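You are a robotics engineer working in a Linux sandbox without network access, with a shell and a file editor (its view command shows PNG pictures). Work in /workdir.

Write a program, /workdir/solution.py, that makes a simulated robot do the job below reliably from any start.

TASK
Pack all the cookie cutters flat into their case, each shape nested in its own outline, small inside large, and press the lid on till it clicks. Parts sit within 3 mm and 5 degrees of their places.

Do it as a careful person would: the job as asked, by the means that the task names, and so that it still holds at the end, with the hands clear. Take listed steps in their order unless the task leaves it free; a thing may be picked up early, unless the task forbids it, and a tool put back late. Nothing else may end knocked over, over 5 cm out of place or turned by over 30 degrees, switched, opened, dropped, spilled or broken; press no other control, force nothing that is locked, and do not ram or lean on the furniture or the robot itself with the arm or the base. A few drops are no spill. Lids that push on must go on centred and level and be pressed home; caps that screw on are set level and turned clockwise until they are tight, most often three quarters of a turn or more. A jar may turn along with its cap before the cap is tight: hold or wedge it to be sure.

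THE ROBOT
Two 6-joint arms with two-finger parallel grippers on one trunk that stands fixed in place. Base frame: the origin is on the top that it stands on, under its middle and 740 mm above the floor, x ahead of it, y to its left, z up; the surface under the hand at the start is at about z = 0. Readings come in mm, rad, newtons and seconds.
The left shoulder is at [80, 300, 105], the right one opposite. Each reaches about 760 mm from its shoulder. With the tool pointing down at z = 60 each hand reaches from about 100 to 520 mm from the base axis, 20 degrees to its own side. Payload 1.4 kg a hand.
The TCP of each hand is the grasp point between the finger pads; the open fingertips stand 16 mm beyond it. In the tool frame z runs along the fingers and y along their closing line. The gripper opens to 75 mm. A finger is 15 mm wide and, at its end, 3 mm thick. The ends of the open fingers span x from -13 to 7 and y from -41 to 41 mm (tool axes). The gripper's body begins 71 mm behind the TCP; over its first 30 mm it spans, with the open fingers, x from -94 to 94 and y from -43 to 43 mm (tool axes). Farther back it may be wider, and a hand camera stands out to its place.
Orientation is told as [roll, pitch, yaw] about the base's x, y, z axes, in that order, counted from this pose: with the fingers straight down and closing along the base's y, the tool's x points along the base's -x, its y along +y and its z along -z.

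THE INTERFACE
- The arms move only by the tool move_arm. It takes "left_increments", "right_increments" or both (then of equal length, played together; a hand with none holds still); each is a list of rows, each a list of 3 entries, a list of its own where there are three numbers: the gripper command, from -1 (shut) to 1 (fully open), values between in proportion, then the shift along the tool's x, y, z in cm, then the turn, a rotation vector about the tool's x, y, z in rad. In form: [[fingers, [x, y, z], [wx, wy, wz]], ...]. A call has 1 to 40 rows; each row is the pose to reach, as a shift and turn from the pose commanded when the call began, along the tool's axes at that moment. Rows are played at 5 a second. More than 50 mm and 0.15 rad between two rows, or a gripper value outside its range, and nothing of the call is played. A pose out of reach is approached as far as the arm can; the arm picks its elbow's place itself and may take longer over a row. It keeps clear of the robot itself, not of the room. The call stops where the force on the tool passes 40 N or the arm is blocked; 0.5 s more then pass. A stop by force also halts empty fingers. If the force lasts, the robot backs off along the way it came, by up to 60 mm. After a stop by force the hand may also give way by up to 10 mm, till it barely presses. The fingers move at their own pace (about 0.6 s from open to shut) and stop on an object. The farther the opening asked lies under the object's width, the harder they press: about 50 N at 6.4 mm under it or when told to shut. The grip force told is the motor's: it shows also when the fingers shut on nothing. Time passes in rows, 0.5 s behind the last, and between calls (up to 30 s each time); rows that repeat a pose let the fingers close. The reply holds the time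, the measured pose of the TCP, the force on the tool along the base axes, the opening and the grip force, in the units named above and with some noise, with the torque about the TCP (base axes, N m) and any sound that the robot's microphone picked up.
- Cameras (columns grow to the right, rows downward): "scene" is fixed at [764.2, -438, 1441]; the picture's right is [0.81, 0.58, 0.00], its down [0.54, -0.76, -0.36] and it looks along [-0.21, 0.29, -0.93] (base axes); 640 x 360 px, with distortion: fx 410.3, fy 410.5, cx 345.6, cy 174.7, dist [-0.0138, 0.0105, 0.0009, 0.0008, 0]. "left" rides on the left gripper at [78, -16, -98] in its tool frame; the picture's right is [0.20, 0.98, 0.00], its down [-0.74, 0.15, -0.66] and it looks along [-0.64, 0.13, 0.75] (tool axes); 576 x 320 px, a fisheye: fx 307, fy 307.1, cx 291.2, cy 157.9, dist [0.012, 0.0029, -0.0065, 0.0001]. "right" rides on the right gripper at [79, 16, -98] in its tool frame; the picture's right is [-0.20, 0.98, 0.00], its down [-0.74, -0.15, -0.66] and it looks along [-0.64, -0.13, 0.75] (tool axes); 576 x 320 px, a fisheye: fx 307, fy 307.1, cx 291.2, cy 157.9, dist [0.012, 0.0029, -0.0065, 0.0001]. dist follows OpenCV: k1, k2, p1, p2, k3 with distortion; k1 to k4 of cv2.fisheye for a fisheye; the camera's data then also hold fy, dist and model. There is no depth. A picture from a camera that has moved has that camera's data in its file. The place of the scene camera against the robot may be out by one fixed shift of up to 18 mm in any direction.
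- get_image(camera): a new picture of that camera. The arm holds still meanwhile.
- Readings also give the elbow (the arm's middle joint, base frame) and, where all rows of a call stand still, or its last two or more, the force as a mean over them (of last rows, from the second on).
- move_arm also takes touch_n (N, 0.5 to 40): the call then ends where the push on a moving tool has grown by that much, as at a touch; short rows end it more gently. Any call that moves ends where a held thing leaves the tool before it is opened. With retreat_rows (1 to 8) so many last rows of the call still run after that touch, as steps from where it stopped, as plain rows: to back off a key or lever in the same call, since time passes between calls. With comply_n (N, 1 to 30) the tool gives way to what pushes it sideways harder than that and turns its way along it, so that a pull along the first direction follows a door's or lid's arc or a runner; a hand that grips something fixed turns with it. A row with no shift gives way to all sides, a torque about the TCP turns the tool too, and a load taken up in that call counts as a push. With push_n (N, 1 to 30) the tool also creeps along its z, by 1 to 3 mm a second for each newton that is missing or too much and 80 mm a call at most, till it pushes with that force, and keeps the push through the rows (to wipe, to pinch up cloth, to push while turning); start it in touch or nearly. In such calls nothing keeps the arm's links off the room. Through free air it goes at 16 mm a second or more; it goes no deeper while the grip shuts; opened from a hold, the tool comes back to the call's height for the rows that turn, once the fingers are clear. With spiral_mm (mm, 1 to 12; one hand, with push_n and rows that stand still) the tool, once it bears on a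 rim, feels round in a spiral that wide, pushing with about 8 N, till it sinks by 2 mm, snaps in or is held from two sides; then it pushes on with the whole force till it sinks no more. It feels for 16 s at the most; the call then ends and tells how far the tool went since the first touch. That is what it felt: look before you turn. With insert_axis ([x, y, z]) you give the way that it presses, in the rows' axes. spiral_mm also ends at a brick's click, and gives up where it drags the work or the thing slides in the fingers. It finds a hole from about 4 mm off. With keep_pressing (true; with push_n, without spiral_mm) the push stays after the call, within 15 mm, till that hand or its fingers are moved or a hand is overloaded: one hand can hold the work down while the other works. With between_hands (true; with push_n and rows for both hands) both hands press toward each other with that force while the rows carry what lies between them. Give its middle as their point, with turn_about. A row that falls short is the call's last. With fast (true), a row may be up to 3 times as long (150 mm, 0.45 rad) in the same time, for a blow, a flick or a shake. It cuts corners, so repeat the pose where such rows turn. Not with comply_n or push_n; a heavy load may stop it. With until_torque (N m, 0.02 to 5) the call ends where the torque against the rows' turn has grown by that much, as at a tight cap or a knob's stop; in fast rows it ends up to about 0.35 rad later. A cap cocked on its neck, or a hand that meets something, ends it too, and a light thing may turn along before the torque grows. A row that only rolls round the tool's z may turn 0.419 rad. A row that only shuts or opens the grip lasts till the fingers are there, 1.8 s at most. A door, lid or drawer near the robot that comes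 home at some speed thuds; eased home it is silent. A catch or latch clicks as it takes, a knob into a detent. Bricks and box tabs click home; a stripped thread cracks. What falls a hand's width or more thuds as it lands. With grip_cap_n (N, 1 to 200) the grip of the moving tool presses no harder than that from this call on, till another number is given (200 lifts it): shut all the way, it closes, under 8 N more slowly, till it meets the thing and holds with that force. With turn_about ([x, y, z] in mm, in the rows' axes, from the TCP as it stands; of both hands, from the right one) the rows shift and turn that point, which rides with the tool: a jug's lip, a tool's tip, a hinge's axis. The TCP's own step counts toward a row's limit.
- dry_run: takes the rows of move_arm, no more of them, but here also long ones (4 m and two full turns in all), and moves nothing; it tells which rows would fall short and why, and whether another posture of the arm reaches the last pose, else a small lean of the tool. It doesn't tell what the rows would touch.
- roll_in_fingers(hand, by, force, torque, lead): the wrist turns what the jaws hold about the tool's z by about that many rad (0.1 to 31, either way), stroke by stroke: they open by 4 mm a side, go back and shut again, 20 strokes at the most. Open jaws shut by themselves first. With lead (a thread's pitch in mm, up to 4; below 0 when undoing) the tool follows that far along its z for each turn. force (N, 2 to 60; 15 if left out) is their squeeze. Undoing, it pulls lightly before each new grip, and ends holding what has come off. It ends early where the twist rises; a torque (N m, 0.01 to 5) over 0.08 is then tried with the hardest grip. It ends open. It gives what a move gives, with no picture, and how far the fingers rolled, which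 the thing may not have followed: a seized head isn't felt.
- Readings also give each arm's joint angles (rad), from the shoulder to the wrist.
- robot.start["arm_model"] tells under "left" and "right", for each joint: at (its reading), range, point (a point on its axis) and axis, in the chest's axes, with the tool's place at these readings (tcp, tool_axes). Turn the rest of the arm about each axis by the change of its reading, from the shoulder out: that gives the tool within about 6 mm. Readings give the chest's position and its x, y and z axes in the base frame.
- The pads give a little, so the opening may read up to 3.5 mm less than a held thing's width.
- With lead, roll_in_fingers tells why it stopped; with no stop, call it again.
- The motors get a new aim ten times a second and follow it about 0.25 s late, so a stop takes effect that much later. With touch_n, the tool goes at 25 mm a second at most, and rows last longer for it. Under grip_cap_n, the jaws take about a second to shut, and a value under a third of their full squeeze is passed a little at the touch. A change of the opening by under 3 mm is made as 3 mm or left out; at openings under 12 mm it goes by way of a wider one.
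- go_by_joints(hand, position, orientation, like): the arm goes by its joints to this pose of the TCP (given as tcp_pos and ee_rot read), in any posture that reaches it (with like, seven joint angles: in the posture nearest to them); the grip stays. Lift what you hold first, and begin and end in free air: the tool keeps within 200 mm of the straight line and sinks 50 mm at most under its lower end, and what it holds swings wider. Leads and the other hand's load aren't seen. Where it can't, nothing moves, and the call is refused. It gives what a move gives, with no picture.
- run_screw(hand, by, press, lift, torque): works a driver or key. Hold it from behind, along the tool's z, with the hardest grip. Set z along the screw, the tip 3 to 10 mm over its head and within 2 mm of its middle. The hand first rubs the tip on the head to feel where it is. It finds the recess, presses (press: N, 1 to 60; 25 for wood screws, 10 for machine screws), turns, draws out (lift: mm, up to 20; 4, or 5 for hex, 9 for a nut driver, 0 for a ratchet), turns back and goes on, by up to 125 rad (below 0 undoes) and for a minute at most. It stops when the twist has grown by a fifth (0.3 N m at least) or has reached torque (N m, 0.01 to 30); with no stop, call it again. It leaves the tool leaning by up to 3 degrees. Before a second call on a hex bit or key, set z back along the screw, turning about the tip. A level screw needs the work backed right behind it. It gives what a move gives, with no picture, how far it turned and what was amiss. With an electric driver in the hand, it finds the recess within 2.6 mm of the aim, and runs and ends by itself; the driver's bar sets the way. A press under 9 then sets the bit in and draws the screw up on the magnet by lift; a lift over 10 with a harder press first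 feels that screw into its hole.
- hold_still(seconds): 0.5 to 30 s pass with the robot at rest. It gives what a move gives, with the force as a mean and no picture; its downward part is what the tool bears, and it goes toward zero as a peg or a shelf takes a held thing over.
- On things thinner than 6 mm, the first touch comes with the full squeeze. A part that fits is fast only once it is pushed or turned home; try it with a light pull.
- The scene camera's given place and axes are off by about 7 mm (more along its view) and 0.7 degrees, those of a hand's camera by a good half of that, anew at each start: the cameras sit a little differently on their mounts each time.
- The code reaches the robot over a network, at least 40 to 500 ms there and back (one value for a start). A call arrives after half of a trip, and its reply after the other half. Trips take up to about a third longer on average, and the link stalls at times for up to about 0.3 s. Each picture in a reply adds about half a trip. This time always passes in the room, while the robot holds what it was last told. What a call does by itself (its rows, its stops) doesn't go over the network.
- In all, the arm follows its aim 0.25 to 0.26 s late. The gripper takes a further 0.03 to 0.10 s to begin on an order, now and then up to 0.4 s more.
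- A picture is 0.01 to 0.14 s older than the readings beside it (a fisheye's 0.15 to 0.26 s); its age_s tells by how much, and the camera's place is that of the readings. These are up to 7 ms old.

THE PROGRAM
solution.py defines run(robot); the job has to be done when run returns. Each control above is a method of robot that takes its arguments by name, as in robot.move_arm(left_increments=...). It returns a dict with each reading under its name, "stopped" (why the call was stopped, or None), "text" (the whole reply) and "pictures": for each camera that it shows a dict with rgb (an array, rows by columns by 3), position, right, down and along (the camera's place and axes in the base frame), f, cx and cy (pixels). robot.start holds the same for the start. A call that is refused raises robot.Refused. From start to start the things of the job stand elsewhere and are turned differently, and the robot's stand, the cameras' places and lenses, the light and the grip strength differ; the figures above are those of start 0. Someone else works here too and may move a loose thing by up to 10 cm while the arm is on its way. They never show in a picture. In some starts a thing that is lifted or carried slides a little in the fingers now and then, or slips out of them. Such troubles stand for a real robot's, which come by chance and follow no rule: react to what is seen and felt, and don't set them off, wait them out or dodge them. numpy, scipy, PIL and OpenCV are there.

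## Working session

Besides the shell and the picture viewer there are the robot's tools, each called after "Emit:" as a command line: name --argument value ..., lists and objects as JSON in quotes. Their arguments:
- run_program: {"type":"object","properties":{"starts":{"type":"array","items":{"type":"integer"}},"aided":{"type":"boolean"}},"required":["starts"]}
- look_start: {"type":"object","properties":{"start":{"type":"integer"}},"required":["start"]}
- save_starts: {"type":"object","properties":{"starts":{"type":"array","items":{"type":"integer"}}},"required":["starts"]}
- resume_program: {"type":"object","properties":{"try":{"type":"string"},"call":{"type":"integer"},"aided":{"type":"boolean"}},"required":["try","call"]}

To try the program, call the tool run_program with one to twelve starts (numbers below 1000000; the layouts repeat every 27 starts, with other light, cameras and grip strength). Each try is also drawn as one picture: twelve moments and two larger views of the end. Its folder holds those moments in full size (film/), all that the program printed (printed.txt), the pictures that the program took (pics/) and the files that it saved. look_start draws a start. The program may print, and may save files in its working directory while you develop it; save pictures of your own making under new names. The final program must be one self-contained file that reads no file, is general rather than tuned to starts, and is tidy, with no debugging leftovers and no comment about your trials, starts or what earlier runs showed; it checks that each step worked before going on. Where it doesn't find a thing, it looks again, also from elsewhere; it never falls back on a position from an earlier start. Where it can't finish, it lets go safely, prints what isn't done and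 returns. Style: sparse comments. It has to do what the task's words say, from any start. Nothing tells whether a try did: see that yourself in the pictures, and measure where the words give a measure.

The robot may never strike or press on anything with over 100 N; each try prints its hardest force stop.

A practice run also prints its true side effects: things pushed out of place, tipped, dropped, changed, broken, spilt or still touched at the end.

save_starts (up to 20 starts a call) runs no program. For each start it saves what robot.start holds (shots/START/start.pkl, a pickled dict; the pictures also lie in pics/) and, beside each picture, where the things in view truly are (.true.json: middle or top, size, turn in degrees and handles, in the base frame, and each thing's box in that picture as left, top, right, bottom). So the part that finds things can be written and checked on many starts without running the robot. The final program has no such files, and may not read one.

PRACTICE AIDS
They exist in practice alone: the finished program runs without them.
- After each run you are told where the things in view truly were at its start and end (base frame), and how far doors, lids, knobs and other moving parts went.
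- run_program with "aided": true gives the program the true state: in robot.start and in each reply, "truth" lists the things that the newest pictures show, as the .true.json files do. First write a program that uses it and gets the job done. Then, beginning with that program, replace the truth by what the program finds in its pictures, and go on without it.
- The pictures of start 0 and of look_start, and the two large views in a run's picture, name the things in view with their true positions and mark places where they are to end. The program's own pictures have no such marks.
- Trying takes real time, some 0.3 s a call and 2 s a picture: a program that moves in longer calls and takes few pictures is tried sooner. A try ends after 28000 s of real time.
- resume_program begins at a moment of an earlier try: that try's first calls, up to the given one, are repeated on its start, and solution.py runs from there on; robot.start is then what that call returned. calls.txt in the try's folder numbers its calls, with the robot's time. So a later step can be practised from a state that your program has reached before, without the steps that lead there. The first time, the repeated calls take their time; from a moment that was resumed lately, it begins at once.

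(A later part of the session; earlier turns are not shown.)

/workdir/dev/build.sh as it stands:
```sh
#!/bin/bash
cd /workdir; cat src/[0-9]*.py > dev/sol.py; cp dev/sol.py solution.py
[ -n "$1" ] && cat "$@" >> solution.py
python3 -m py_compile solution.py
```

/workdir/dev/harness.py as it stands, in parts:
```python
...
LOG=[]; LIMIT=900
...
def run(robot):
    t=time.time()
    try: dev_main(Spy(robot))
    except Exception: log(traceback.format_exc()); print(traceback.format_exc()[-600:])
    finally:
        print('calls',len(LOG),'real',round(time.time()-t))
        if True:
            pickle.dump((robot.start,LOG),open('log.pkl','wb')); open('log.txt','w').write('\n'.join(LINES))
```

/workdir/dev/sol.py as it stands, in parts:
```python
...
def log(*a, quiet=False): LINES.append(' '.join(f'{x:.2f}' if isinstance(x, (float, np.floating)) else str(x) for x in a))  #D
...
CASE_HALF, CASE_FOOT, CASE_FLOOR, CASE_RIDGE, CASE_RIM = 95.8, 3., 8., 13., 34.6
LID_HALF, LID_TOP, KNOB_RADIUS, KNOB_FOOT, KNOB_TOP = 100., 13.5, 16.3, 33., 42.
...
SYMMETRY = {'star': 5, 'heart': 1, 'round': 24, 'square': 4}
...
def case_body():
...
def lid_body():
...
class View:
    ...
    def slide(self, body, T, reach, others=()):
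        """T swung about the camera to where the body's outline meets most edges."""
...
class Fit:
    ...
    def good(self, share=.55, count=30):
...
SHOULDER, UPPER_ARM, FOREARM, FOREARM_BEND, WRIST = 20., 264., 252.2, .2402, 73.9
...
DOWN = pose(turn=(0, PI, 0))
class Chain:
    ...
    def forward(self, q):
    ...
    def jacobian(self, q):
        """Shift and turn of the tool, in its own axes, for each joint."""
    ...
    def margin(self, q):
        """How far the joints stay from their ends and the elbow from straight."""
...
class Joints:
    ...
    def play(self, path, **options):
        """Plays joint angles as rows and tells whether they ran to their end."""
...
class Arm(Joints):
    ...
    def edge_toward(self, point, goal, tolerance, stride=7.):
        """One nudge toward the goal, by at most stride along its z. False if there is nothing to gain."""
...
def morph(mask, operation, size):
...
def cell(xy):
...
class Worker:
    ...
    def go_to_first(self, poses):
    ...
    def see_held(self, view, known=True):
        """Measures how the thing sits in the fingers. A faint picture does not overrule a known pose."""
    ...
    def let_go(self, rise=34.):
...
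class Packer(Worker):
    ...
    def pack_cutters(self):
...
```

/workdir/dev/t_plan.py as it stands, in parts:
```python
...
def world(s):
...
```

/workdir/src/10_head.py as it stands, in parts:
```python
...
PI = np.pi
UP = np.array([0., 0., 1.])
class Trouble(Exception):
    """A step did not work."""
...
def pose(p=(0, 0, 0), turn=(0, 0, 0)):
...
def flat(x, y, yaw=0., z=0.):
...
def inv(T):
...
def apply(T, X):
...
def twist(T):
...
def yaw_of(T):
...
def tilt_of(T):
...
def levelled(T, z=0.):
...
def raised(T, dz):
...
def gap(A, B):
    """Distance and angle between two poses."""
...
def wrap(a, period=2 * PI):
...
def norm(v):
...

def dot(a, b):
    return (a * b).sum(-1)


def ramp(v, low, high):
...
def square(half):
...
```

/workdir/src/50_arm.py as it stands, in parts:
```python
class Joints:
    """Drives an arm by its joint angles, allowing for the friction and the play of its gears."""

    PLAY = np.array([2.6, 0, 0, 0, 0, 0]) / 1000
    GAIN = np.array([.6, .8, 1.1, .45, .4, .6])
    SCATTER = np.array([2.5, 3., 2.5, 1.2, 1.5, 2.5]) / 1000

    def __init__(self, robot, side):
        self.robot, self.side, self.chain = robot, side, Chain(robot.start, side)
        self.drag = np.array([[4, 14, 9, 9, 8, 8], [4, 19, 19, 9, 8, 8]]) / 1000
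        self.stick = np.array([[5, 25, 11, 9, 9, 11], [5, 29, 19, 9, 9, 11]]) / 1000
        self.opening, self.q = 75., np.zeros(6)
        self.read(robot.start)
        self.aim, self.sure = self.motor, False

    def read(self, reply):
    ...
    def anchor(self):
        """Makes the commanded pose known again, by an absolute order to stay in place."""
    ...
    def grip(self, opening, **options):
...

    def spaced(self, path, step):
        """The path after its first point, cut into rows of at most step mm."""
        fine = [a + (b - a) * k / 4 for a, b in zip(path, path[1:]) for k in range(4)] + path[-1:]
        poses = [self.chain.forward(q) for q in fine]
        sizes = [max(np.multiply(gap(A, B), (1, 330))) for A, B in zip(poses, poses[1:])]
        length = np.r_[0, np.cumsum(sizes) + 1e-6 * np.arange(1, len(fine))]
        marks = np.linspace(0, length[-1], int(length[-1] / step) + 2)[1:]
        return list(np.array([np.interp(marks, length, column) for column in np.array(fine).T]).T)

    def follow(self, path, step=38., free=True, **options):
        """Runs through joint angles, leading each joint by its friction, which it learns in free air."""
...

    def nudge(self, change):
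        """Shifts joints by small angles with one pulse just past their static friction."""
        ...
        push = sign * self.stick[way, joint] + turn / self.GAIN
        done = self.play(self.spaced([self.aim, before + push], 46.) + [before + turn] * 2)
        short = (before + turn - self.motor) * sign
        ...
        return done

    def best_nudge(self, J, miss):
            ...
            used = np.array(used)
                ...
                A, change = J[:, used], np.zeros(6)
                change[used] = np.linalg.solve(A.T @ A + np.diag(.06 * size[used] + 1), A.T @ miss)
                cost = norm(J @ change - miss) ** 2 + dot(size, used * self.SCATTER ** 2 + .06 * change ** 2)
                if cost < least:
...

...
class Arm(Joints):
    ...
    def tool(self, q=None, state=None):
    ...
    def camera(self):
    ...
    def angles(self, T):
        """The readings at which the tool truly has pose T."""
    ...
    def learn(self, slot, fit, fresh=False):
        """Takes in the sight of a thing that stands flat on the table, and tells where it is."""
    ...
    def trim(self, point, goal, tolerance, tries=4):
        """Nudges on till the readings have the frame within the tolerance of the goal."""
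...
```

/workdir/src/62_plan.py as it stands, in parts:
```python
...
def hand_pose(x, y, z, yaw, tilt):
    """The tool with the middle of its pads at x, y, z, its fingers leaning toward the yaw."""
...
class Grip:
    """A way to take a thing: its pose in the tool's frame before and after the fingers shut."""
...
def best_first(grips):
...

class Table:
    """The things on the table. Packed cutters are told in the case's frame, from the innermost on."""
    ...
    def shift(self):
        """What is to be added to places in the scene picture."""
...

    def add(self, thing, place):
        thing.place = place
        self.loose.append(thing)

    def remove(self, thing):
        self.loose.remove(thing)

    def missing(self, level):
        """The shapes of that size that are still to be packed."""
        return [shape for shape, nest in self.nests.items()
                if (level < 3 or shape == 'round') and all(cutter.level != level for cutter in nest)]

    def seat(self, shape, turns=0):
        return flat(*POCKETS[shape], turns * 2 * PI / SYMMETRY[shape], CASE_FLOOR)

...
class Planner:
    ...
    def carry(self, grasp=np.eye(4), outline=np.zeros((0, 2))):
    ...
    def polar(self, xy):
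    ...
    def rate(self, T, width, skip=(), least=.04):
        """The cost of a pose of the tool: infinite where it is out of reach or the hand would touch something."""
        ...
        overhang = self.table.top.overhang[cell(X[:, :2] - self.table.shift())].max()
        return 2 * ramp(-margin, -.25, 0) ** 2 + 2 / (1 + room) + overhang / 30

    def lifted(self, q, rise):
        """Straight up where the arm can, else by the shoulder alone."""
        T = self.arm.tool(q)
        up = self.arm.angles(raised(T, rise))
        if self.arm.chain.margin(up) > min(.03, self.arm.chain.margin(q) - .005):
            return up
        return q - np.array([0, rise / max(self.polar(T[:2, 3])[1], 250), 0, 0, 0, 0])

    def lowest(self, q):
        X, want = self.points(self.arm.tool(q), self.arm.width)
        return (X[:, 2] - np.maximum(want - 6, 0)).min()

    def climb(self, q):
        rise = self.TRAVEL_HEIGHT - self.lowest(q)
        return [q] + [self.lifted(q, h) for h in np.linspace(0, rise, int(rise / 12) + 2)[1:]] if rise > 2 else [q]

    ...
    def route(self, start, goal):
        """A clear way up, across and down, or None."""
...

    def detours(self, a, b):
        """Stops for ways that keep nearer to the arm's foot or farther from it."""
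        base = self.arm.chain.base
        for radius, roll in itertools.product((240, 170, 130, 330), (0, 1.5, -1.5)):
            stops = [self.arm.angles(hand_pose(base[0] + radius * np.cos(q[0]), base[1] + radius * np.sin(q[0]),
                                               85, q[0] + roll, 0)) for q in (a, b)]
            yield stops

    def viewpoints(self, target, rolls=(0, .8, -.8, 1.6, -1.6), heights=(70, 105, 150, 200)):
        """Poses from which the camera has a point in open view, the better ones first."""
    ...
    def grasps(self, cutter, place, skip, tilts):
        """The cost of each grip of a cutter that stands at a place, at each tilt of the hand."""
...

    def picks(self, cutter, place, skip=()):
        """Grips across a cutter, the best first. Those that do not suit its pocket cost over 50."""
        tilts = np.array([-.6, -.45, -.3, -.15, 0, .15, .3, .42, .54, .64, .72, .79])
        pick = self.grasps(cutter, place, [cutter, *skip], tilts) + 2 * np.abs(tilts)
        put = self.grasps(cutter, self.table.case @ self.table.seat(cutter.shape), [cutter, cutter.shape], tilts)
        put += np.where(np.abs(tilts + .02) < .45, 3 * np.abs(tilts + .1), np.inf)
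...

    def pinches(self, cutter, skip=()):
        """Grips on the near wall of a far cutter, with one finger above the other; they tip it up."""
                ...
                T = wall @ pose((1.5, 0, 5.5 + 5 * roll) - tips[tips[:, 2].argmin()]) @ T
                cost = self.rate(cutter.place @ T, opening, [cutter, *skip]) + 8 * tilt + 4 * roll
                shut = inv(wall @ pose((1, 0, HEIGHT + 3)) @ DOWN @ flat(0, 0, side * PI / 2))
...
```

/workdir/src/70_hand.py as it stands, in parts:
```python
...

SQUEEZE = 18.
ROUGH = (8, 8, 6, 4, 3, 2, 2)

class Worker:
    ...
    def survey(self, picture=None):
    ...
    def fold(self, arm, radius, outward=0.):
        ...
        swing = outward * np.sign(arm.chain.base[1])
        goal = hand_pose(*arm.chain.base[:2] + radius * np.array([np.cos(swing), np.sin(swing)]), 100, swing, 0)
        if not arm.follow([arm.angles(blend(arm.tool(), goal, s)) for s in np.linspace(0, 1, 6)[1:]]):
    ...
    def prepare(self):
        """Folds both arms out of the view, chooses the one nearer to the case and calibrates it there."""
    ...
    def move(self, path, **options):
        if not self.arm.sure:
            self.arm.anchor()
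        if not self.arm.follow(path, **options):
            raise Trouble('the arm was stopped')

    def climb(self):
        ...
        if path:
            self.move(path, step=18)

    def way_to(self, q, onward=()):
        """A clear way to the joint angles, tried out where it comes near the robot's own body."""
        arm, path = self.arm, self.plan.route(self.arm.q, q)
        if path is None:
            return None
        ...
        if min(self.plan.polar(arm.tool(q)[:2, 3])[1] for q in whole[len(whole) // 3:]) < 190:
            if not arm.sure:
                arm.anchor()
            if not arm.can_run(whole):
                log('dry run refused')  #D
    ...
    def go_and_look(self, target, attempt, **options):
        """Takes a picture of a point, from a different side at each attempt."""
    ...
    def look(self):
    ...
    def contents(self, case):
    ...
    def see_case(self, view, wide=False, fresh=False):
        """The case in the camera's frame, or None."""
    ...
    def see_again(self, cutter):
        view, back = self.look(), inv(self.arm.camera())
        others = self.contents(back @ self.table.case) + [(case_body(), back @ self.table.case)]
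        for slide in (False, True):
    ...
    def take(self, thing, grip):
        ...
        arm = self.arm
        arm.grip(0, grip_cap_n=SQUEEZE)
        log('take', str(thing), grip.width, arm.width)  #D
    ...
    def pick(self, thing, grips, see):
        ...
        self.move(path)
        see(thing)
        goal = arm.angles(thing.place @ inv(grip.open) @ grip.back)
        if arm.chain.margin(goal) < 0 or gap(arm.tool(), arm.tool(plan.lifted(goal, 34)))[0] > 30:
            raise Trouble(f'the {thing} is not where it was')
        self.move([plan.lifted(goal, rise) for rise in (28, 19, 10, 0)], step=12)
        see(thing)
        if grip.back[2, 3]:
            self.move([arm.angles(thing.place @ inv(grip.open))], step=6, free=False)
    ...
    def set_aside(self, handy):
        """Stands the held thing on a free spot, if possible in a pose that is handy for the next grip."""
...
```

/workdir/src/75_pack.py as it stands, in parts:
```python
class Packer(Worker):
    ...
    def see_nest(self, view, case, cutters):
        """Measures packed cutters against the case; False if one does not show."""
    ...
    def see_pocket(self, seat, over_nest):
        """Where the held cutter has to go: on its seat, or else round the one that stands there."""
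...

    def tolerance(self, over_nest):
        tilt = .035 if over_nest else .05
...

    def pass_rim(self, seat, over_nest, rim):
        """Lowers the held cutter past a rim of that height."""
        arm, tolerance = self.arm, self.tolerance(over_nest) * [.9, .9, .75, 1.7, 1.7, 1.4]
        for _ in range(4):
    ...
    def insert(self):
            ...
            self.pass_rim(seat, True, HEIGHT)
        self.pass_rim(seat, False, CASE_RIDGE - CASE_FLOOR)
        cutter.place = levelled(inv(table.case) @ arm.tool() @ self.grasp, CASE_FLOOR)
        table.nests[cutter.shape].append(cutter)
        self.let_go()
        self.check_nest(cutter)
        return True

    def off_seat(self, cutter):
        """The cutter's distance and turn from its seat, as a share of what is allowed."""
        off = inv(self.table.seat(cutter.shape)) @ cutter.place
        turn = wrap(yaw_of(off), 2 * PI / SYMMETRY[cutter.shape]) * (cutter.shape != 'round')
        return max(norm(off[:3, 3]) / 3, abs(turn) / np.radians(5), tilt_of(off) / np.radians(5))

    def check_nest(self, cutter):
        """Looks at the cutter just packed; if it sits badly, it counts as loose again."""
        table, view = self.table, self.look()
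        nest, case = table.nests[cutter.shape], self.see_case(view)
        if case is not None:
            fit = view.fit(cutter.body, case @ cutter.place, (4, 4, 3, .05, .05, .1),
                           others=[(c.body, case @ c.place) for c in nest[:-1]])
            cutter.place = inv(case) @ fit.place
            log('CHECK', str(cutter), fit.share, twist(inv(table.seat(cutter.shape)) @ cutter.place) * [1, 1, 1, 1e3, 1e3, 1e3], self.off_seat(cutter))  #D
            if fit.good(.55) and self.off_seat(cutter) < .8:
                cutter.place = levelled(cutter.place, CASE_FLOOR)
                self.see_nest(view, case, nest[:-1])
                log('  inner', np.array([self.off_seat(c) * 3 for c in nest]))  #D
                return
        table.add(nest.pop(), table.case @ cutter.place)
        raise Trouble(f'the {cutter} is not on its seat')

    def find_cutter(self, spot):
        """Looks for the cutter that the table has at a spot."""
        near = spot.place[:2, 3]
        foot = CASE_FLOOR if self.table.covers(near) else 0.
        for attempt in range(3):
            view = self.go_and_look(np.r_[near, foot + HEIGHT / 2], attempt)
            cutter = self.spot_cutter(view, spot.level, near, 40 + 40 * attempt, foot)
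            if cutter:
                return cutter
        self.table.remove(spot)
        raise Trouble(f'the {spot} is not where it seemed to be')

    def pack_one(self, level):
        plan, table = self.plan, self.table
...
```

```bash
cd /workdir; cat > dev/ed.py <<'E'
def sub(f,a,b,n=1):
    f='/workdir/src/'+f; s=open(f).read(); assert s.count(a)>=1,(f,a); open(f,'w').write(s.replace(a,b) if n==0 else s.replace(a,b,n))
def between(f,a,b,new):
    """replaces from the start of a up to the start of b"""
    f='/workdir/src/'+f; s=open(f).read(); i=s.index(a); j=s.index(b,i) if b else len(s); open(f,'w').write(s[:i]+new+s[j:])
E
cd dev; python3 - <<'E'
from ed import *
f='50_arm.py'
sub(f,"np.diag(.06 * size[used] + 1)","np.diag(.012 * size[used] + 1)")
sub(f,"+ .06 * change ** 2)","+ .012 * change ** 2)")
sub(f,"SCATTER = np.array([2.5, 3., 2.5, 1.2, 1.5, 2.5]) / 1000","SCATTER = np.array([2.5, 3., 2.8, 1.2, 1.5, 2.5]) / 1000\n    STIFFNESS = np.array([80, 80, 80, 12, 10, 10]) * 1000")
sub(f,"[[5, 25, 11, 9, 9, 11], [5, 29, 19, 9, 9, 11]]","[[5, 25, 12, 10, 13, 15], [5, 31, 22, 11, 13, 15]]")
sub(f,'''        sizes = [max(np.multiply(gap(A, B), (1, 330))) for A, B in zip(poses, poses[1:])]
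''','''        sizes = [max(np.multiply(gap(A, B), (1, 330))) for A, B in zip(poses, poses[1:])]
        # Quick moves of a stretched arm read as a large force.
        sizes = np.maximum(sizes, [np.abs(b - a)[1:3].max() * 300 / max(a[2] - FOREARM_BEND, .15) * careful
                                   for a, b in zip(fine, fine[1:])])
''')
sub(f,"def spaced(self, path, step):","def spaced(self, path, step, careful=True):")
sub(f,"self.spaced([self.aim, before + push], 46.)","self.spaced([self.aim, before + push], 46., False)")
sub(f,'''    def nudge(self''','''    def pressed(self, q, force):
        """The order that makes the tool bear down with that force where it rests at q."""
        return q - force * self.chain.jacobian(q)[:3].T @ self.chain.forward(q)[2, :3] / self.STIFFNESS

    def nudge(self''')
f='62_plan.py'
between(f,"    def lifted(","    def lowest(",'''    def lifted(self, q, rise):
        """Straight up. A stretched elbow stays as it is, and the hand leans a little instead."""
        chain, goal = self.arm.chain, raised(self.arm.tool(q), rise)
        if q[2] > FOREARM_BEND + .9:
            up = self.arm.angles(goal)
            if chain.margin(up) > .03:
                return up
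        up = q.copy()
        for _ in range(2):
            miss = (inv(self.arm.tool(up)) @ goal)[:3, 3]
            up[[1, 3]] += np.linalg.lstsq(chain.jacobian(up)[:3, [1, 3]], miss, rcond=None)[0]
            up[3] = min(up[3], chain.high[3] - .02)
        return up

''')
sub(f,"        return 2 * ramp(-margin, -.25, 0) ** 2 + 2 / (1 + room)","        stretch = ramp(FOREARM_BEND - q[2], -.7, -.2)\n        return 2 * ramp(-margin, -.25, 0) ** 2 + 3 * stretch ** 2 + 2 / (1 + room)")
sub(f,'''    def picks(self, cutter, place, skip=()):''','''    def picks(self, cutter, place):''')
sub(f,'''        pick = self.grasps(cutter, place, [cutter, *skip], tilts) + 2 * np.abs(tilts)
''','''        in_pocket = norm((place - self.table.case @ self.table.seat(cutter.shape))[:2, 3]) < 6
        pick = self.grasps(cutter, place, [cutter] + [cutter.shape] * int(in_pocket), tilts) + 2 * np.abs(tilts)
''')
sub(f,"def pinches(self, cutter, skip=()):","def pinches(self, cutter):")
sub(f,"opening, [cutter, *skip]) + 8","opening, [cutter]) + 8")
sub(f,'''class Table:''','''class Lid:
    shape, radius = 'lid', LID_HALF * 2 ** .5
    outline = np.vstack([square(LID_HALF) + s * (np.roll(square(LID_HALF), 1, 0) - square(LID_HALF)) for s in np.arange(8) / 8])

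    def __init__(self, place):
        self.place, self.body = place, lid_body()

    def __str__(self):
        return 'lid'


class Table:''')
between(f,"    def add(self, thing","    def missing(",'''    def add(self, thing, place):
        thing.place = place
        if thing.shape == 'lid':
            self.lid = place
        else:
            self.loose.append(thing)

    def remove(self, thing):
        if thing.shape == 'lid':
            self.lid = None
        else:
            self.loose.remove(thing)

''')
s=open('/workdir/src/'+f).read().rstrip()+'''

    def knob_grips(self, place):
        swing, found = self.polar(place[:2, 3])[0], []
        for roll, tilt in itertools.product(np.arange(-4, 5) * .3, (0, .15, .3, .42, .52, .62)):
            T = hand_pose(*place[:2, 3], place[2, 3] + KNOB_TOP - 14, swing + roll, tilt)
            cost = self.rate(T, 60, ['knob']) + 4 * tilt + .3 * abs(roll)
            found.append(Grip(cost, inv(T) @ place, 2 * KNOB_RADIUS, 60))
        return best_first(found)

    def drags(self, place):
        """Strokes of the shut fingers on the lid's top that bring it nearer, the best first."""
        base, (swing, reach), found = self.arm.chain.base[:2], self.polar(place[:2, 3]), []
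        spot = min(apply(place, np.c_[Lid.outline * .72, Lid.outline[:, 0] * 0])[:, :2], key=lambda xy: norm(xy - base))
        inner = morph(self.table.top.top, cv2.MORPH_ERODE, 40)
        for turn, goal in itertools.product(np.arange(-6, 7) * .07, (reach - 60, min(reach - 60, 595))):
            shifts = np.linspace(0, 1, 7)[:, None] * (base + goal * unit_at(swing + turn) - place[:2, 3])
            swept = (apply(place, np.c_[Lid.outline, Lid.outline[:, 0] * 0])[:, :2] + shifts[1:, None]).reshape(-1, 2)
            room = self.table.room(np.c_[swept, swept[:, 0] * 0], ['lid', 'table']).min()
            if room > 5 and inner[cell(swept[-32:] - self.table.shift())].all():
                found.append((60 / room + 3 * abs(turn) + goal / 50, spot + shifts))
        strokes = []
        for cost, line in sorted(found, key=lambda f: f[0])[:6]:
            for tilt, roll in itertools.product(np.arange(.3, 1.3, .1), (-1.5, -1.1, 1.1, 1.5)):
                poses = [flat(*xy, self.polar(xy)[0], LID_TOP + 3) @ pose(turn=(0, -tilt, 0)) @ DOWN
                         @ flat(0, 0, roll, -16) for xy in line]
                worst = max(self.rate(T, 0, ['lid']) for T in poses[:1])
                worst += max(self.rate(T, 0, ['lid']) for T in poses[1:]) if worst < np.inf else 0
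                strokes.append((cost + worst + 3 * tilt, poses))
        return [poses for cost, poses in sorted(strokes, key=lambda s: s[0]) if cost < np.inf]


'''
open('/workdir/src/'+f,'w').write(s)
sub('10_head.py','def dot(a, b):','def unit_at(angle):\n    return np.array([np.cos(angle), np.sin(angle)])\n\n\ndef dot(a, b):')
between(f,"    def detours(","    def viewpoints(",'''    def detours(self, a, b):
        """Stops for ways that keep nearer to the arm's foot or farther from it."""
        base = self.arm.chain.base[:2]
        rolls = (0, 1.5, -1.5) if len(self.load) < 32 else np.arange(-7, 8) * .2
        for z, radius, roll in itertools.product((85, 130, 250), (240, 160, 130, 330), rolls):
            yield [self.arm.angles(hand_pose(*base + radius * unit_at(q[0]), z, q[0] + roll, 0)) for q in (a, b)]

''')
f='70_hand.py'
sub(f,"radius * np.array([np.cos(swing), np.sin(swing)])","radius * unit_at(swing)")
sub(f,'''        if not self.arm.sure:
            self.arm.anchor()
        if not self.arm.follow(path''','''        if not self.arm.follow(path''')
sub(f,'''            self.move(path, step=18)
''','''            self.move(path, step=18)
        if not self.arm.sure:
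            self.arm.anchor()
''')
sub(f,'''        arm, path = self.arm, self.plan.route(self.arm.q, q)
''','''        if not self.arm.sure:
            self.climb()
        arm, path = self.arm, self.plan.route(self.arm.q, q)
''')
sub(f,'''            if not arm.sure:
                arm.anchor()
            if not arm.can_run''','''            if not arm.can_run''')
sub(f,'''        see(thing)
        goal = arm.angles(thing.place @ inv(grip.open) @ grip.back)
        if arm.chain.margin(goal) < 0 or gap(arm.tool(), arm.tool(plan.lifted(goal, 34)))[0] > 30:
            raise Trouble(f'the {thing} is not where it was')
''','''        see(thing)
        goal = arm.angles(thing.place @ inv(grip.open) @ grip.back)
        if arm.chain.margin(goal) < .01 or norm((arm.tool() - arm.tool(goal))[:2, 3]) > 30:
            raise Trouble(f'the {thing} is not where it was')
        if norm((arm.tool() - arm.tool(goal))[:2, 3]) > 8:
            self.move([plan.lifted(goal, 34)], step=12)
''')
sub(f,"arm.grip(0, grip_cap_n=SQUEEZE)","arm.grip(0, grip_cap_n=40. if thing.shape == 'lid' else 18.)")
sub(f,"SQUEEZE = 18.\n","")
sub(f,"        others = self.contents(back @ self.table.case) + [(case_body(), back @ self.table.case)]","        others = self.contents(back @ self.table.case) + [(case_body(), back @ self.table.case)]")
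f='75_pack.py'
between(f,"    def tolerance(","    def pass_rim(",'''    def tolerance(self):
        return np.array([.55, .55, 1.6, .032, .032, 1 if self.held.shape == 'round' else .022])

    def line_up(self, seat, over_nest, height):
        """Holds the cutter that high right over its goal."""
        arm, tolerance = self.arm, self.tolerance()
        threaded = bool(self.table.nests[self.held.shape]) and not over_nest
        for attempt in range(8):
            goal = raised(self.see_pocket(seat, over_nest), height)
            miss = arm.miss(self.grasp, goal)
            log('line up', height, miss * [1, 1, 1, 1e3, 1e3, 1e3], norm(miss / tolerance))  #D
            if norm(miss / tolerance / [1, 1, 1, 2, 2, 1]) < 1.2 + .15 * attempt:
                return goal
            if self.plan.rate(goal @ inv(self.grasp), arm.width, [self.held.shape], 0) == np.inf:
                raise Trouble(f'the {self.held} sits too badly in the fingers')
            if not threaded and (norm(miss[:2]) > 5 or miss[2] > 8 or norm(miss[3:]) > .08):
                self.move([arm.angles(raised(goal, 2.5) @ inv(self.grasp))], step=8)
            arm.trim(self.grasp, goal, tolerance, 4 + int(miss[2] / 6))
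        raise Trouble(f'the {self.held} could not be lined up')

''')
sub(f,"self.tolerance(over_nest) * [.9, .9, .75, 1.7, 1.7, 1.4]","self.tolerance() * [.9, .9, .75, 1.7, 1.7, 1.4]")
sub(f,'''        self.pass_rim(seat, False, CASE_RIDGE - CASE_FLOOR)
''','''        try:
            self.pass_rim(seat, False, CASE_RIDGE - CASE_FLOOR)
        except Trouble as trouble:
            log('low trouble', trouble)  #D
            miss = arm.miss(self.grasp, table.case @ seat)
            if arm.width < self.held_width - 12 or norm(miss[:2]) > 3 or miss[2] > 12:
                raise
''')
between(f,"    def off_seat(","    def find_cutter(",'''    def off_seat(self, cutter):
        """The cutter's distance and turn from its seat, as a share of what is allowed."""
        off = inv(self.table.seat(cutter.shape)) @ cutter.place
        turn = wrap(yaw_of(off), 2 * PI / SYMMETRY[cutter.shape]) * (cutter.shape != 'round')
        return max(norm(off[:3, 3]) / 3, abs(turn) / np.radians(5), tilt_of(off) / np.radians(5))

    def check_nest(self, cutter):
        """Looks at the cutter just packed; if it sits badly, it counts as loose again."""
        table = self.table
        nest = table.nests[cutter.shape]
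        for attempt in range(3):
            view = self.go_and_look(apply(table.case, cutter.place[:3, 3]), attempt) if attempt else self.look()
            case = self.see_case(view)
            if case is None:
                continue
            others = [(c.body, case @ c.place) for c in nest[:-1]] + [(case_body(), case)]
            lying, free = (view.fit(cutter.body, case @ cutter.place, spread, others=others)
                           for spread in ((3, 3, .4, .008, .008, .08), (4, 4, 4, .1, .1, .1)))
            log('CHECK', str(cutter), lying.share, free.share, twist(inv(case @ table.seat(cutter.shape)) @ lying.place)[:2], twist(inv(case @ table.seat(cutter.shape)) @ free.place) * [1, 1, 1, 1e3, 1e3, 1e3])  #D
            if lying.good(max(.62, free.share - .12)):
                cutter.place = levelled(inv(case) @ lying.place, CASE_FLOOR)
                self.see_nest(view, case, nest[:-1])
                log('  inner', np.array([self.off_seat(c) * 3 for c in nest]))  #D
                if self.off_seat(cutter) < .75:
                    return
                break
            if free.good(.75) and attempt:
                cutter.place = inv(case) @ free.place
                if self.off_seat(cutter) < .75:
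                    cutter.place = levelled(cutter.place, CASE_FLOOR)
                    return
                break
        table.add(nest.pop(), table.case @ cutter.place)
        raise Trouble(f'the {cutter} is not on its seat')

''')
E
cat > ../src/80_lid.py <<'E'
class Closer(Packer):
    """Fetches the lid and presses it on."""

    def see_lid(self, lid, view=None, wide=False):
        view = view or self.look()
        back = inv(self.arm.camera())
        start, others = back @ lid.place, [(case_body(), back @ self.table.case)]
        fit = view.fit(lid.body, start, (15, 15, 4, .03, .03, .1), ROUGH, others)
        if wide or not fit.good(.7, 50):
            starts = [view.slide(lid.body, start @ flat(0, 0, turn), 60, others) for turn in np.arange(-5, 6) * .14]
            fit = max([view.fit(lid.body, T, (25, 25, 15, .08, .08, .1), ROUGH, others) for T in starts] + [fit],
                      key=lambda f: f.count)
        log('lid', fit.share, fit.count, twist(inv(start) @ fit.place) * [1, 1, 1, 1e3, 1e3, 1e3])  #D
        if not fit.good(.55, 50):
            raise Trouble('the lid is not where it was')
        self.arm.learn('thing', fit, wide)
        self.table.add(lid, levelled(self.arm.camera() @ fit.place))

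    def find_lid(self):
        lid = Lid(self.table.lid)
        self.see_lid(lid, self.go_and_look(lid.place[:3, 3] + LID_TOP * UP, 0, heights=(110, 150, 200)), True)
        return lid

    def draw_in(self, lid):
        arm, plan = self.arm, self.plan
        for stroke in plan.drags(lid.place)[:8]:
            line = [arm.angles(T) for T in stroke]
            path = self.way_to(plan.lifted(line[0], 30))
            if path:
                break
        else:
            raise Trouble('the lid is out of reach')
        log('drag', stroke[0][:3, 3], stroke[-1][:3, 3], line[0] * 1000)  #D
        arm.opening = 0.
        self.move(path + [plan.lifted(line[0], 15), line[0]], step=30)
        self.move([arm.pressed(line[0], 6)], step=14, free=False)
        log('pressed', arm.tool()[:3, 3], (arm.aim - arm.q) * 1000, (arm.pressed(line[0], 6) - line[0]) * 1000)  #D
        self.move([arm.pressed(q, 6) for q in line[1:]], step=14, free=False)
        log('dragged', arm.tool()[:3, 3], (arm.aim - arm.q) * 1000)  #D
        self.table.lid = pose(np.r_[(arm.tool() - stroke[0])[:2, 3], 0]) @ lid.place
        self.move([arm.q, plan.lifted(arm.q, 45)], step=18, free=False)
        self.survey()

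    def fetch_lid(self):
        """Ends with the lid held by an upright hand."""
        plan = self.plan
        for _ in range(7):
            lid = self.find_lid()
            grips = plan.knob_grips(lid.place)
            if not grips:
                self.draw_in(lid)
                continue
            self.pick(lid, grips, self.see_lid)
            if tilt_of(self.grasp @ DOWN) < .25:
                return
            self.set_aside(lambda place: True)
        raise Trouble('the lid could not be brought near')


E
cat > m2.py <<'E'
LIMIT=120
def dev_main(robot):
    P=Closer(robot)
    P.prepare(); P.table.loose=[]; P.table.update=lambda top,u=P.table.update:(u(top),P.table.loose.clear())
    P.fetch_lid()
E
./build.sh; cat > t21.py <<'E'
from t_plan import *
for s in [int(a) for a in sys.argv[1:]] or range(27):
    arm,tb,P=world(s); tb.loose=[]; t0=time.time(); o=[]
    sg=np.sign(P.idle.chain.base[1]); P.idle.q=P.idle.angles(hand_pose(*P.idle.chain.base[:2]+175*unit_at(.6*sg),100,.6*sg,0))
    for k in range(4):
        g=P.knob_grips(tb.lid); r=P.polar(tb.lid[:2,3])[1]
        if g: o.append(f'grip r{r:.0f} t{tilt_of(g[0].open@DOWN):.2f}'); break
        d=P.drags(tb.lid)
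        if not d: o.append(f'NODRAG r{r:.0f}'); break
        q=arm.angles(d[0][0]); o.append(f'drag r{r:.0f} t{tilt_of(d[0][0]@DOWN):.2f} bend{q[2]-.24:.2f} j6 {q[5]:.1f} by {(d[0][-1]-d[0][0])[:2,3].round()}'); tb.lid=pose(np.r_[(d[0][-1]-d[0][0])[:2,3],0])@tb.lid
    if g:
        q=arm.angles(tb.lid@inv(g[0].open)); P.carry(g[0].shut,Lid.outline); tb.lid=None
        ok=[P.rate(T,40)<np.inf and P.route(q,arm.angles(T)) is not None for T in [raised(tb.case@flat(0,0,k*PI/2),50)@inv(g[0].shut) for k in range(4)]]; o.append(str(np.int8(ok)))
    print(s,f'{time.time()-t0:.0f}s','; '.join(o),flush=True)
E
python3 t21.py
```

```text
0 1s drag r767 t0.80 bend0.66 j6 -1.4 by [-58. -14.]; drag r707 t0.60 bend0.80 j6 -1.4 by [-103.  111.]; drag r647 t0.40 bend0.74 j6 -1.4 by [-171.  139.]; grip r587 t0.62; [0 1 1 0]
1 0s grip r537 t0.42; [0 1 1 0]
2 1s drag r683 t0.40 bend0.56 j6 -1.4 by [-102. -168.]; grip r595 t0.62; [0 1 1 0]
3 0s drag r768 t0.80 bend0.63 j6 1.4 by [-161. -283.]; grip r594 t0.62; [0 1 1 0]
4 1s drag r685 t0.40 bend0.61 j6 1.4 by [-138.  142.]; grip r595 t0.62; [0 0 1 1]
5 1s drag r693 t0.50 bend0.79 j6 -1.4 by [ -69. -150.]; grip r595 t0.62; [0 1 1 0]
6 1s drag r817 t1.00 bend0.22 j6 1.5 by [  10. -223.]; drag r756 t0.70 bend0.56 j6 -1.4 by [ -48. -154.]; drag r695 t0.50 bend0.77 j6 -1.4 by [-100.    2.]; grip r595 t0.62; [1 1 0 0]
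7 1s drag r728 t0.60 bend0.73 j6 -1.4 by [-129. -183.]; grip r595 t0.62; [1 1 0 0]
8 1s drag r666 t0.40 bend0.79 j6 -1.4 by [-82.  12.]; grip r595 t0.62; [1 1 0 1]
9 1s drag r736 t0.60 bend0.65 j6 1.4 by [-136. -141.]; grip r595 t0.62; [1 1 0 0]
10 1s drag r731 t0.60 bend0.57 j6 -1.4 by [-145. -127.]; grip r595 t0.62; [0 1 1 0]
11 1s drag r732 t0.70 bend0.63 j6 -1.4 by [-144. -267.]; grip r594 t0.62; [1 0 1 1]
12 1s drag r752 t0.70 bend0.71 j6 -1.4 by [-151. -233.]; grip r594 t0.62; [0 1 1 0]
13 1s drag r651 t0.30 bend0.57 j6 -1.4 by [-46. -94.]; grip r590 t0.62; [1 1 0 0]
14 1s drag r628 t0.30 bend0.92 j6 -1.4 by [-57. -45.]; grip r568 t0.52; [1 0 0 1]
15 8s grip r211 t0.00; [1 0 0 1]
16 1s drag r723 t0.60 bend0.57 j6 -1.4 by [-58. -15.]; drag r663 t0.40 bend0.66 j6 -1.4 by [-167.  209.]; grip r603 t0.62; [1 0 0 1]
17 1s drag r699 t0.50 bend0.73 j6 -1.4 by [-96.  42.]; grip r595 t0.62; [0 1 1 0]
18 1s drag r677 t0.40 bend0.71 j6 -1.4 by [ -81. -132.]; grip r595 t0.62; [1 0 0 1]
19 1s drag r676 t0.40 bend0.64 j6 -1.4 by [ -54. -145.]; grip r595 t0.62; [1 0 0 1]
20 1s drag r660 t0.40 bend0.74 j6 -1.4 by [ -17. -184.]; grip r595 t0.62; [1 1 0 0]
21 1s drag r671 t0.40 bend0.78 j6 -1.4 by [-130.  134.]; grip r611 t0.62; [1 0 1 1]
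22 0s grip r603 t0.62; [0 0 1 1]
23 1s drag r696 t0.50 bend0.75 j6 -1.4 by [-110. -126.]; grip r595 t0.62; [1 1 0 0]
24 4s grip r225 t0.00; [1 0 1 1]
25 1s drag r705 t0.60 bend0.78 j6 -1.4 by [-104.  -96.]; grip r595 t0.62; [0 1 1 0]
26 1s drag r758 t0.70 bend0.65 j6 -1.4 by [-156.  -66.]; grip r595 t0.62; [0 0 1 1]
```

```bash
cd /workdir/dev; python3 - <<'E'
s=open('/workdir/src/80_lid.py').read().rstrip()+'''

    def hover_lid(self):
        """Brings the lid close over the case, and tells its pose on the table's level there."""
        arm, plan, table = self.arm, self.plan, self.table
        turns = [flat(0, 0, k * PI / 2) for k in range(4)]
        turn = min(turns, key=lambda T: plan.rate(raised(table.case @ T, CASE_RIM) @ inv(self.grasp), arm.width))
        over = raised(table.case @ turn, CASE_RIM + 14) @ inv(self.grasp)
        side = np.sign(arm.seat[1, 3])
        for x, y in ((0, -120), (60, -60), (55, 0)):
            if self.go_to_first([over @ pose((x, y * side, 0))]):
                view = self.look()
                self.see_held(view)
                self.see_case(view)
        self.move([arm.angles(raised(table.case @ turn, CASE_RIM + h) @ inv(self.grasp)) for h in (14, 6)], step=10)
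        goal = raised(table.case @ turn, CASE_RIM + 4)
        arm.trim(self.grasp, goal, np.array([.5, .5, 1.5, .012, .012, .005]), 8)
        log('hover', arm.miss(self.grasp, goal) * [1, 1, 1, 1e3, 1e3, 1e3])  #D
        self.see_held(self.look())
        return table.case @ turn

    def close(self):
        arm = self.arm
        self.fetch_lid()
        seat = self.hover_lid()
        arm.edge_toward(self.grasp, raised(seat, CASE_RIM - 5), np.array([.5, .5, 1., .03, .03, .006]), 9)
        log('lowered', arm.miss(self.grasp, seat) * [1, 1, 1, 1e3, 1e3, 1e3])  #D
        self.see_held(self.look())
        arm.play([arm.aim] * 10, push_n=25, spiral_mm=4)
        log('pressed', arm.miss(self.grasp, seat) * [1, 1, 1, 1e3, 1e3, 1e3], arm.reply['text'])  #D
        arm.aim, arm.sure = arm.motor, False
        self.look()
        self.let_go(50)
        self.look()


'''
open('/workdir/src/80_lid.py','w').write(s)
E
cat > m1.py <<'E'
LIMIT=900
def dev_main(robot):
    P=Closer(robot)
    P.prepare(); P.pack_cutters(); log('PACKED',len(LOG)); P.close()
E
sed -i 's/print(traceback.format_exc()\[-600:\])/print(traceback.format_exc()[-200:])/' harness.py
./build.sh dev/harness.py dev/m1.py
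```

```text
(no output)
```

Emit:
run_program --starts '[24,3,22,6]' --aided true

```text
start 24: the program ran to its end; ended at 1009 s after 681 calls; force stops 0; side effects: cc lid is still touched; picture: runs/013_start24/film.png
truly, at the start (base frame, mm): large star cutter middle [621.0, -307.0, 11.0], turned -180.0 degrees; medium star cutter middle [135.0, -499.0, 11.0], turned 20.0 degrees; small star cutter middle [235.0, -124.0, 11.0], turned 144.0 degrees; large heart cutter middle [426.0, -193.0, 11.0], turned -104.0 degrees; medium heart cutter middle [525.0, -469.0, 11.0], turned 101.0 degrees; small heart cutter middle [344.0, 29.0, 11.0], turned -8.0 degrees; large round cutter middle [152.0, -48.0, 11.0], turned -153.0 degrees; medium round cutter middle [449.0, -357.0, 11.0], turned -75.0 degrees; small round cutter middle [33.0, -461.0, 11.0], turned -99.0 degrees; tiny round cutter middle [443.0, -564.0, 11.0], turned -22.0 degrees; large square cutter middle [332.0, -78.0, 11.0], turned -125.0 degrees; medium square cutter middle [419.0, -650.0, 11.0], turned 94.0 degrees; small square cutter middle [428.0, -482.0, 11.0], turned -41.0 degrees; cutter case lid middle [-115.0, -159.0, 21.0], turned 165.0 degrees; cookie cutter case middle [269.0, -297.0, 18.0], turned 135.0 degrees
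truly, at the end (base frame, mm): large star cutter middle [270.0, -363.0, 19.0], turned -154.0 degrees; medium star cutter middle [267.0, -360.0, 19.0], turned 62.0 degrees; small star cutter middle [267.0, -359.0, 19.0], turned 63.0 degrees; large heart cutter middle [206.0, -297.0, 19.0], turned 135.0 degrees; medium heart cutter middle [205.0, -297.0, 19.0], turned 135.0 degrees; small heart cutter middle [204.0, -298.0, 19.0], turned 136.0 degrees; large round cutter middle [333.0, -296.0, 19.0], turned 127.0 degrees; medium round cutter middle [333.0, -297.0, 19.0], turned -166.0 degrees; small round cutter middle [333.0, -297.0, 19.0], turned 76.0 degrees; tiny round cutter middle [333.0, -297.0, 19.0], turned 152.0 degrees; large square cutter middle [269.0, -233.0, 19.0], turned 135.0 degrees; medium square cutter middle [269.0, -234.0, 19.0], turned -135.0 degrees; small square cutter middle [270.0, -234.0, 19.0], turned -135.0 degrees; cutter case lid middle [-73.0, -115.0, 78.0], turned 140.0 degrees; cookie cutter case middle [269.0, -297.0, 18.0], turned 135.0 degrees
Trying again: the small blue cutter is not where it seemed to be.
Trying again: the medium square cutter could not be lined up.
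Trying again: the small square cutter does not show in its pocket.
^^^^^^^^^^^^^^^^^^^^^^^^^^^^^^^^^^^^^^^^^^^^^^^^^^^^^^^^^^^^^^^^^^^^^^^^^^^^^
  File "solution.py", line 1271, in move
    raise Trouble('the arm was stopped')
<run_path>.Trouble: the arm was stopped

calls 681 real 1787

start 3: the program ran to its end; ended at 660 s after 459 calls; force stops 0; side effects: none; picture: runs/013_start3/film.png
truly, at the start (base frame, mm): large star cutter middle [362.0, 130.0, 11.0], turned 155.0 degrees; medium star cutter middle [127.0, -39.0, 11.0], turned -95.0 degrees; small star cutter middle [327.0, -364.0, 11.0], turned 94.0 degrees; large heart cutter middle [425.0, -616.0, 11.0], turned -151.0 degrees; medium heart cutter middle [245.0, -151.0, 11.0], turned -132.0 degrees; small heart cutter middle [498.0, -462.0, 11.0], turned -113.0 degrees; large round cutter middle [788.0, -521.0, 11.0], turned 0.0 degrees; medium round cutter middle [206.0, -248.0, 11.0], turned -38.0 degrees; small round cutter middle [753.0, -373.0, 11.0], turned -32.0 degrees; tiny round cutter middle [228.0, -63.0, 11.0], turned -61.0 degrees; large square cutter middle [278.0, -294.0, 11.0], turned 119.0 degrees; medium square cutter middle [425.0, 10.0, 11.0], turned -146.0 degrees; small square cutter middle [485.0, -52.0, 11.0], turned -9.0 degrees; cutter case lid middle [807.0, -121.0, 21.0], turned 89.0 degrees; cookie cutter case middle [438.0, -198.0, 18.0], turned -45.0 degrees
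truly, at the end (base frame, mm): large star cutter middle [436.0, -135.0, 19.0], turned 99.0 degrees; medium star cutter middle [438.0, -136.0, 19.0], turned 171.0 degrees; small star cutter middle [437.0, -132.0, 19.0], turned 28.0 degrees; large heart cutter middle [502.0, -197.0, 19.0], turned -47.0 degrees; medium heart cutter middle [504.0, -197.0, 19.0], turned -45.0 degrees; small heart cutter middle [504.0, -198.0, 19.0], turned -46.0 degrees; large round cutter middle [788.0, -521.0, 11.0], turned 0.0 degrees; medium round cutter middle [376.0, -198.0, 19.0], turned -90.0 degrees; small round cutter middle [375.0, -197.0, 19.0], turned -86.0 degrees; tiny round cutter middle [375.0, -198.0, 19.0], turned -106.0 degrees; large square cutter middle [439.0, -262.0, 19.0], turned 45.0 degrees; medium square cutter middle [438.0, -262.0, 19.0], turned -135.0 degrees; small square cutter middle [438.0, -262.0, 19.0], turned -135.0 degrees; cutter case lid middle [807.0, -121.0, 21.0], turned 89.0 degrees; cookie cutter case middle [438.0, -198.0, 18.0], turned -45.0 degrees
Trying again: there is no clear way to the large round cutter.
Trying again: there is no clear way to the large round cutter.
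Trying again: there is no clear way to the large round cutter.
Trying again: there is no clear way to the large round cutter.
Trying again: there is no clear way to the large round cutter.
Trying again: there is no clear way to the large round cutter.
Trying again: there is no clear way to the large round cutter.
Trying again: there is no clear way to the large round cutter.
^^^^^^^^^^^^^^^^^^^^^^^^^^^^^^^
  File "solution.py", line 1441, in pick
    raise Trouble(f'there is no clear way to the {thing}')
<run_path>.Trouble: there is no clear way to the large round cutter

calls 459 real 966

start 22: the program ran to its end; ended at 210 s after 126 calls; force stops 0; side effects: none; picture: runs/013_start22/film.png
truly, at the start (base frame, mm): large star cutter middle [447.0, 402.0, 11.0], turned -68.0 degrees; medium star cutter middle [810.0, 399.0, 11.0], turned -127.0 degrees; small star cutter middle [329.0, 562.0, 11.0], turned 144.0 degrees; large heart cutter middle [259.0, 48.0, 11.0], turned -115.0 degrees; medium heart cutter middle [294.0, 465.0, 11.0], turned -93.0 degrees; small heart cutter middle [140.0, 77.0, 11.0], turned 127.0 degrees; large round cutter middle [113.0, -78.0, 11.0], turned 87.0 degrees; medium round cutter middle [468.0, 70.0, 11.0], turned 104.0 degrees; small round cutter middle [227.0, 273.0, 11.0], turned 154.0 degrees; tiny round cutter middle [626.0, 355.0, 11.0], turned -177.0 degrees; large square cutter middle [188.0, 170.0, 11.0], turned -68.0 degrees; medium square cutter middle [605.0, 223.0, 11.0], turned 62.0 degrees; small square cutter middle [273.0, 367.0, 11.0], turned 180.0 degrees; cutter case lid middle [388.0, -206.0, 21.0], turned 71.0 degrees; cookie cutter case middle [368.0, 198.0, 18.0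], turned -135.0 degrees
truly, at the end (base frame, mm): large star cutter middle [447.0, 402.0, 11.0], turned -68.0 degrees; medium star cutter middle [810.0, 399.0, 11.0], turned -127.0 degrees; small star cutter middle [428.0, 199.0, 19.0], turned 81.0 degrees; large heart cutter middle [259.0, 48.0, 11.0], turned -115.0 degrees; medium heart cutter middle [294.0, 465.0, 11.0], turned -93.0 degrees; small heart cutter middle [140.0, 77.0, 11.0], turned 127.0 degrees; large round cutter middle [113.0, -78.0, 11.0], turned 87.0 degrees; medium round cutter middle [468.0, 70.0, 11.0], turned 104.0 degrees; small round cutter middle [227.0, 273.0, 11.0], turned 154.0 degrees; tiny round cutter middle [366.0, 262.0, 19.0], turned 176.0 degrees; large square cutter middle [188.0, 170.0, 11.0], turned -68.0 degrees; medium square cutter middle [605.0, 223.0, 11.0], turned 62.0 degrees; small square cutter middle [273.0, 367.0, 11.0], turned 180.0 degrees; cutter case lid middle [388.0, -206.0, 21.0], turned 71.0 degrees; cookie cutter case middle [368.0, 198.0, 18.0], turned -135.0 degrees
Trying again: the fingers did not get down beside the tiny round cutter.
Trying again: the arm was stopped.
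Trying again: the arm was stopped.
Trying again: the arm was stopped.
Trying again: the arm was stopped.
Trying again: the arm was stopped.
Trying again: the arm was stopped.
Trying again: the arm was stopped.
    ~~~~~~~~~^^^^^^^^^^^^^^^^^^^^^^^^^^^^^^^^^^^^^^^^^^^^^^^^^^^^^^^^^^^^^^^^
  File "solution.py", line 1271, in move
    raise Trouble('the arm was stopped')
<run_path>.Trouble: the arm was stopped

calls 126 real 223

start 6: the program ran to its end; ended at 698 s after 456 calls; force stops 0; side effects: cc heart medium is still touched; picture: runs/013_start6/film.png
truly, at the start (base frame, mm): large star cutter middle [73.0, -132.0, 11.0], turned 39.0 degrees; medium star cutter middle [333.0, -105.0, 11.0], turned -92.0 degrees; small star cutter middle [485.0, 115.0, 11.0], turned -56.0 degrees; large heart cutter middle [614.0, -233.0, 11.0], turned -57.0 degrees; medium heart cutter middle [257.0, 14.0, 11.0], turned 72.0 degrees; small heart cutter middle [517.0, -244.0, 11.0], turned 140.0 degrees; large round cutter middle [803.0, -160.0, 11.0], turned 114.0 degrees; medium round cutter middle [422.0, -275.0, 11.0], turned 130.0 degrees; small round cutter middle [741.0, -325.0, 11.0], turned 137.0 degrees; tiny round cutter middle [257.0, -59.0, 11.0], turned -163.0 degrees; large square cutter middle [489.0, 215.0, 11.0], turned 108.0 degrees; medium square cutter middle [334.0, -383.0, 11.0], turned -94.0 degrees; small square cutter middle [255.0, 188.0, 11.0], turned 112.0 degrees; cutter case lid middle [793.0, 60.0, 21.0], turned 30.0 degrees; cookie cutter case middle [500.0, -80.0, 18.0], turned 0.0 degrees
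truly, at the end (base frame, mm): large star cutter middle [73.0, -132.0, 11.0], turned 39.0 degrees; medium star cutter middle [455.0, -36.0, 19.0], turned 144.0 degrees; small star cutter middle [455.0, -33.0, 19.0], turned 72.0 degrees; large heart cutter middle [614.0, -233.0, 11.0], turned -57.0 degrees; medium heart cutter middle [548.0, -33.0, 54.0], turned 0.0 degrees; small heart cutter middle [555.0, -31.0, 26.0], turned -2.0 degrees; large round cutter middle [803.0, -160.0, 11.0], turned 114.0 degrees; medium round cutter middle [455.0, -125.0, 19.0], turned 130.0 degrees; small round cutter middle [455.0, -125.0, 19.0], turned -82.0 degrees; tiny round cutter middle [455.0, -126.0, 19.0], turned -118.0 degrees; large square cutter middle [489.0, 215.0, 11.0], turned 108.0 degrees; medium square cutter middle [334.0, -383.0, 11.0], turned -94.0 degrees; small square cutter middle [545.0, -125.0, 19.0], turned 0.0 degrees; cutter case lid middle [793.0, 60.0, 21.0], turned 30.0 degrees; cookie cutter case middle [500.0, -80.0, 18.0], turned 0.0 degrees
The left arm did not fold all the way.
Trying again: the arm was stopped.
Trying again: the small star cutter is not where it was.
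Trying again: the small star cutter is not where it was.
Trying again: the small heart cutter does not show in its pocket.
Trying again: the small heart cutter does not show in its pocket.
Trying again: the small heart cutter does not show in its pocket.
Trying again: the small heart cutter does not show in its pocket.
Trying again: the small heart cutter does not show in its pocket.
~~^^^^^^^^^^^^^^^^^
  File "solution.py", line 1529, in see_pocket
    raise Trouble(f'the {inner} does not show in its pocket')
<run_path>.Trouble: the small heart cutter does not show in its pocket

calls 456 real 981
```

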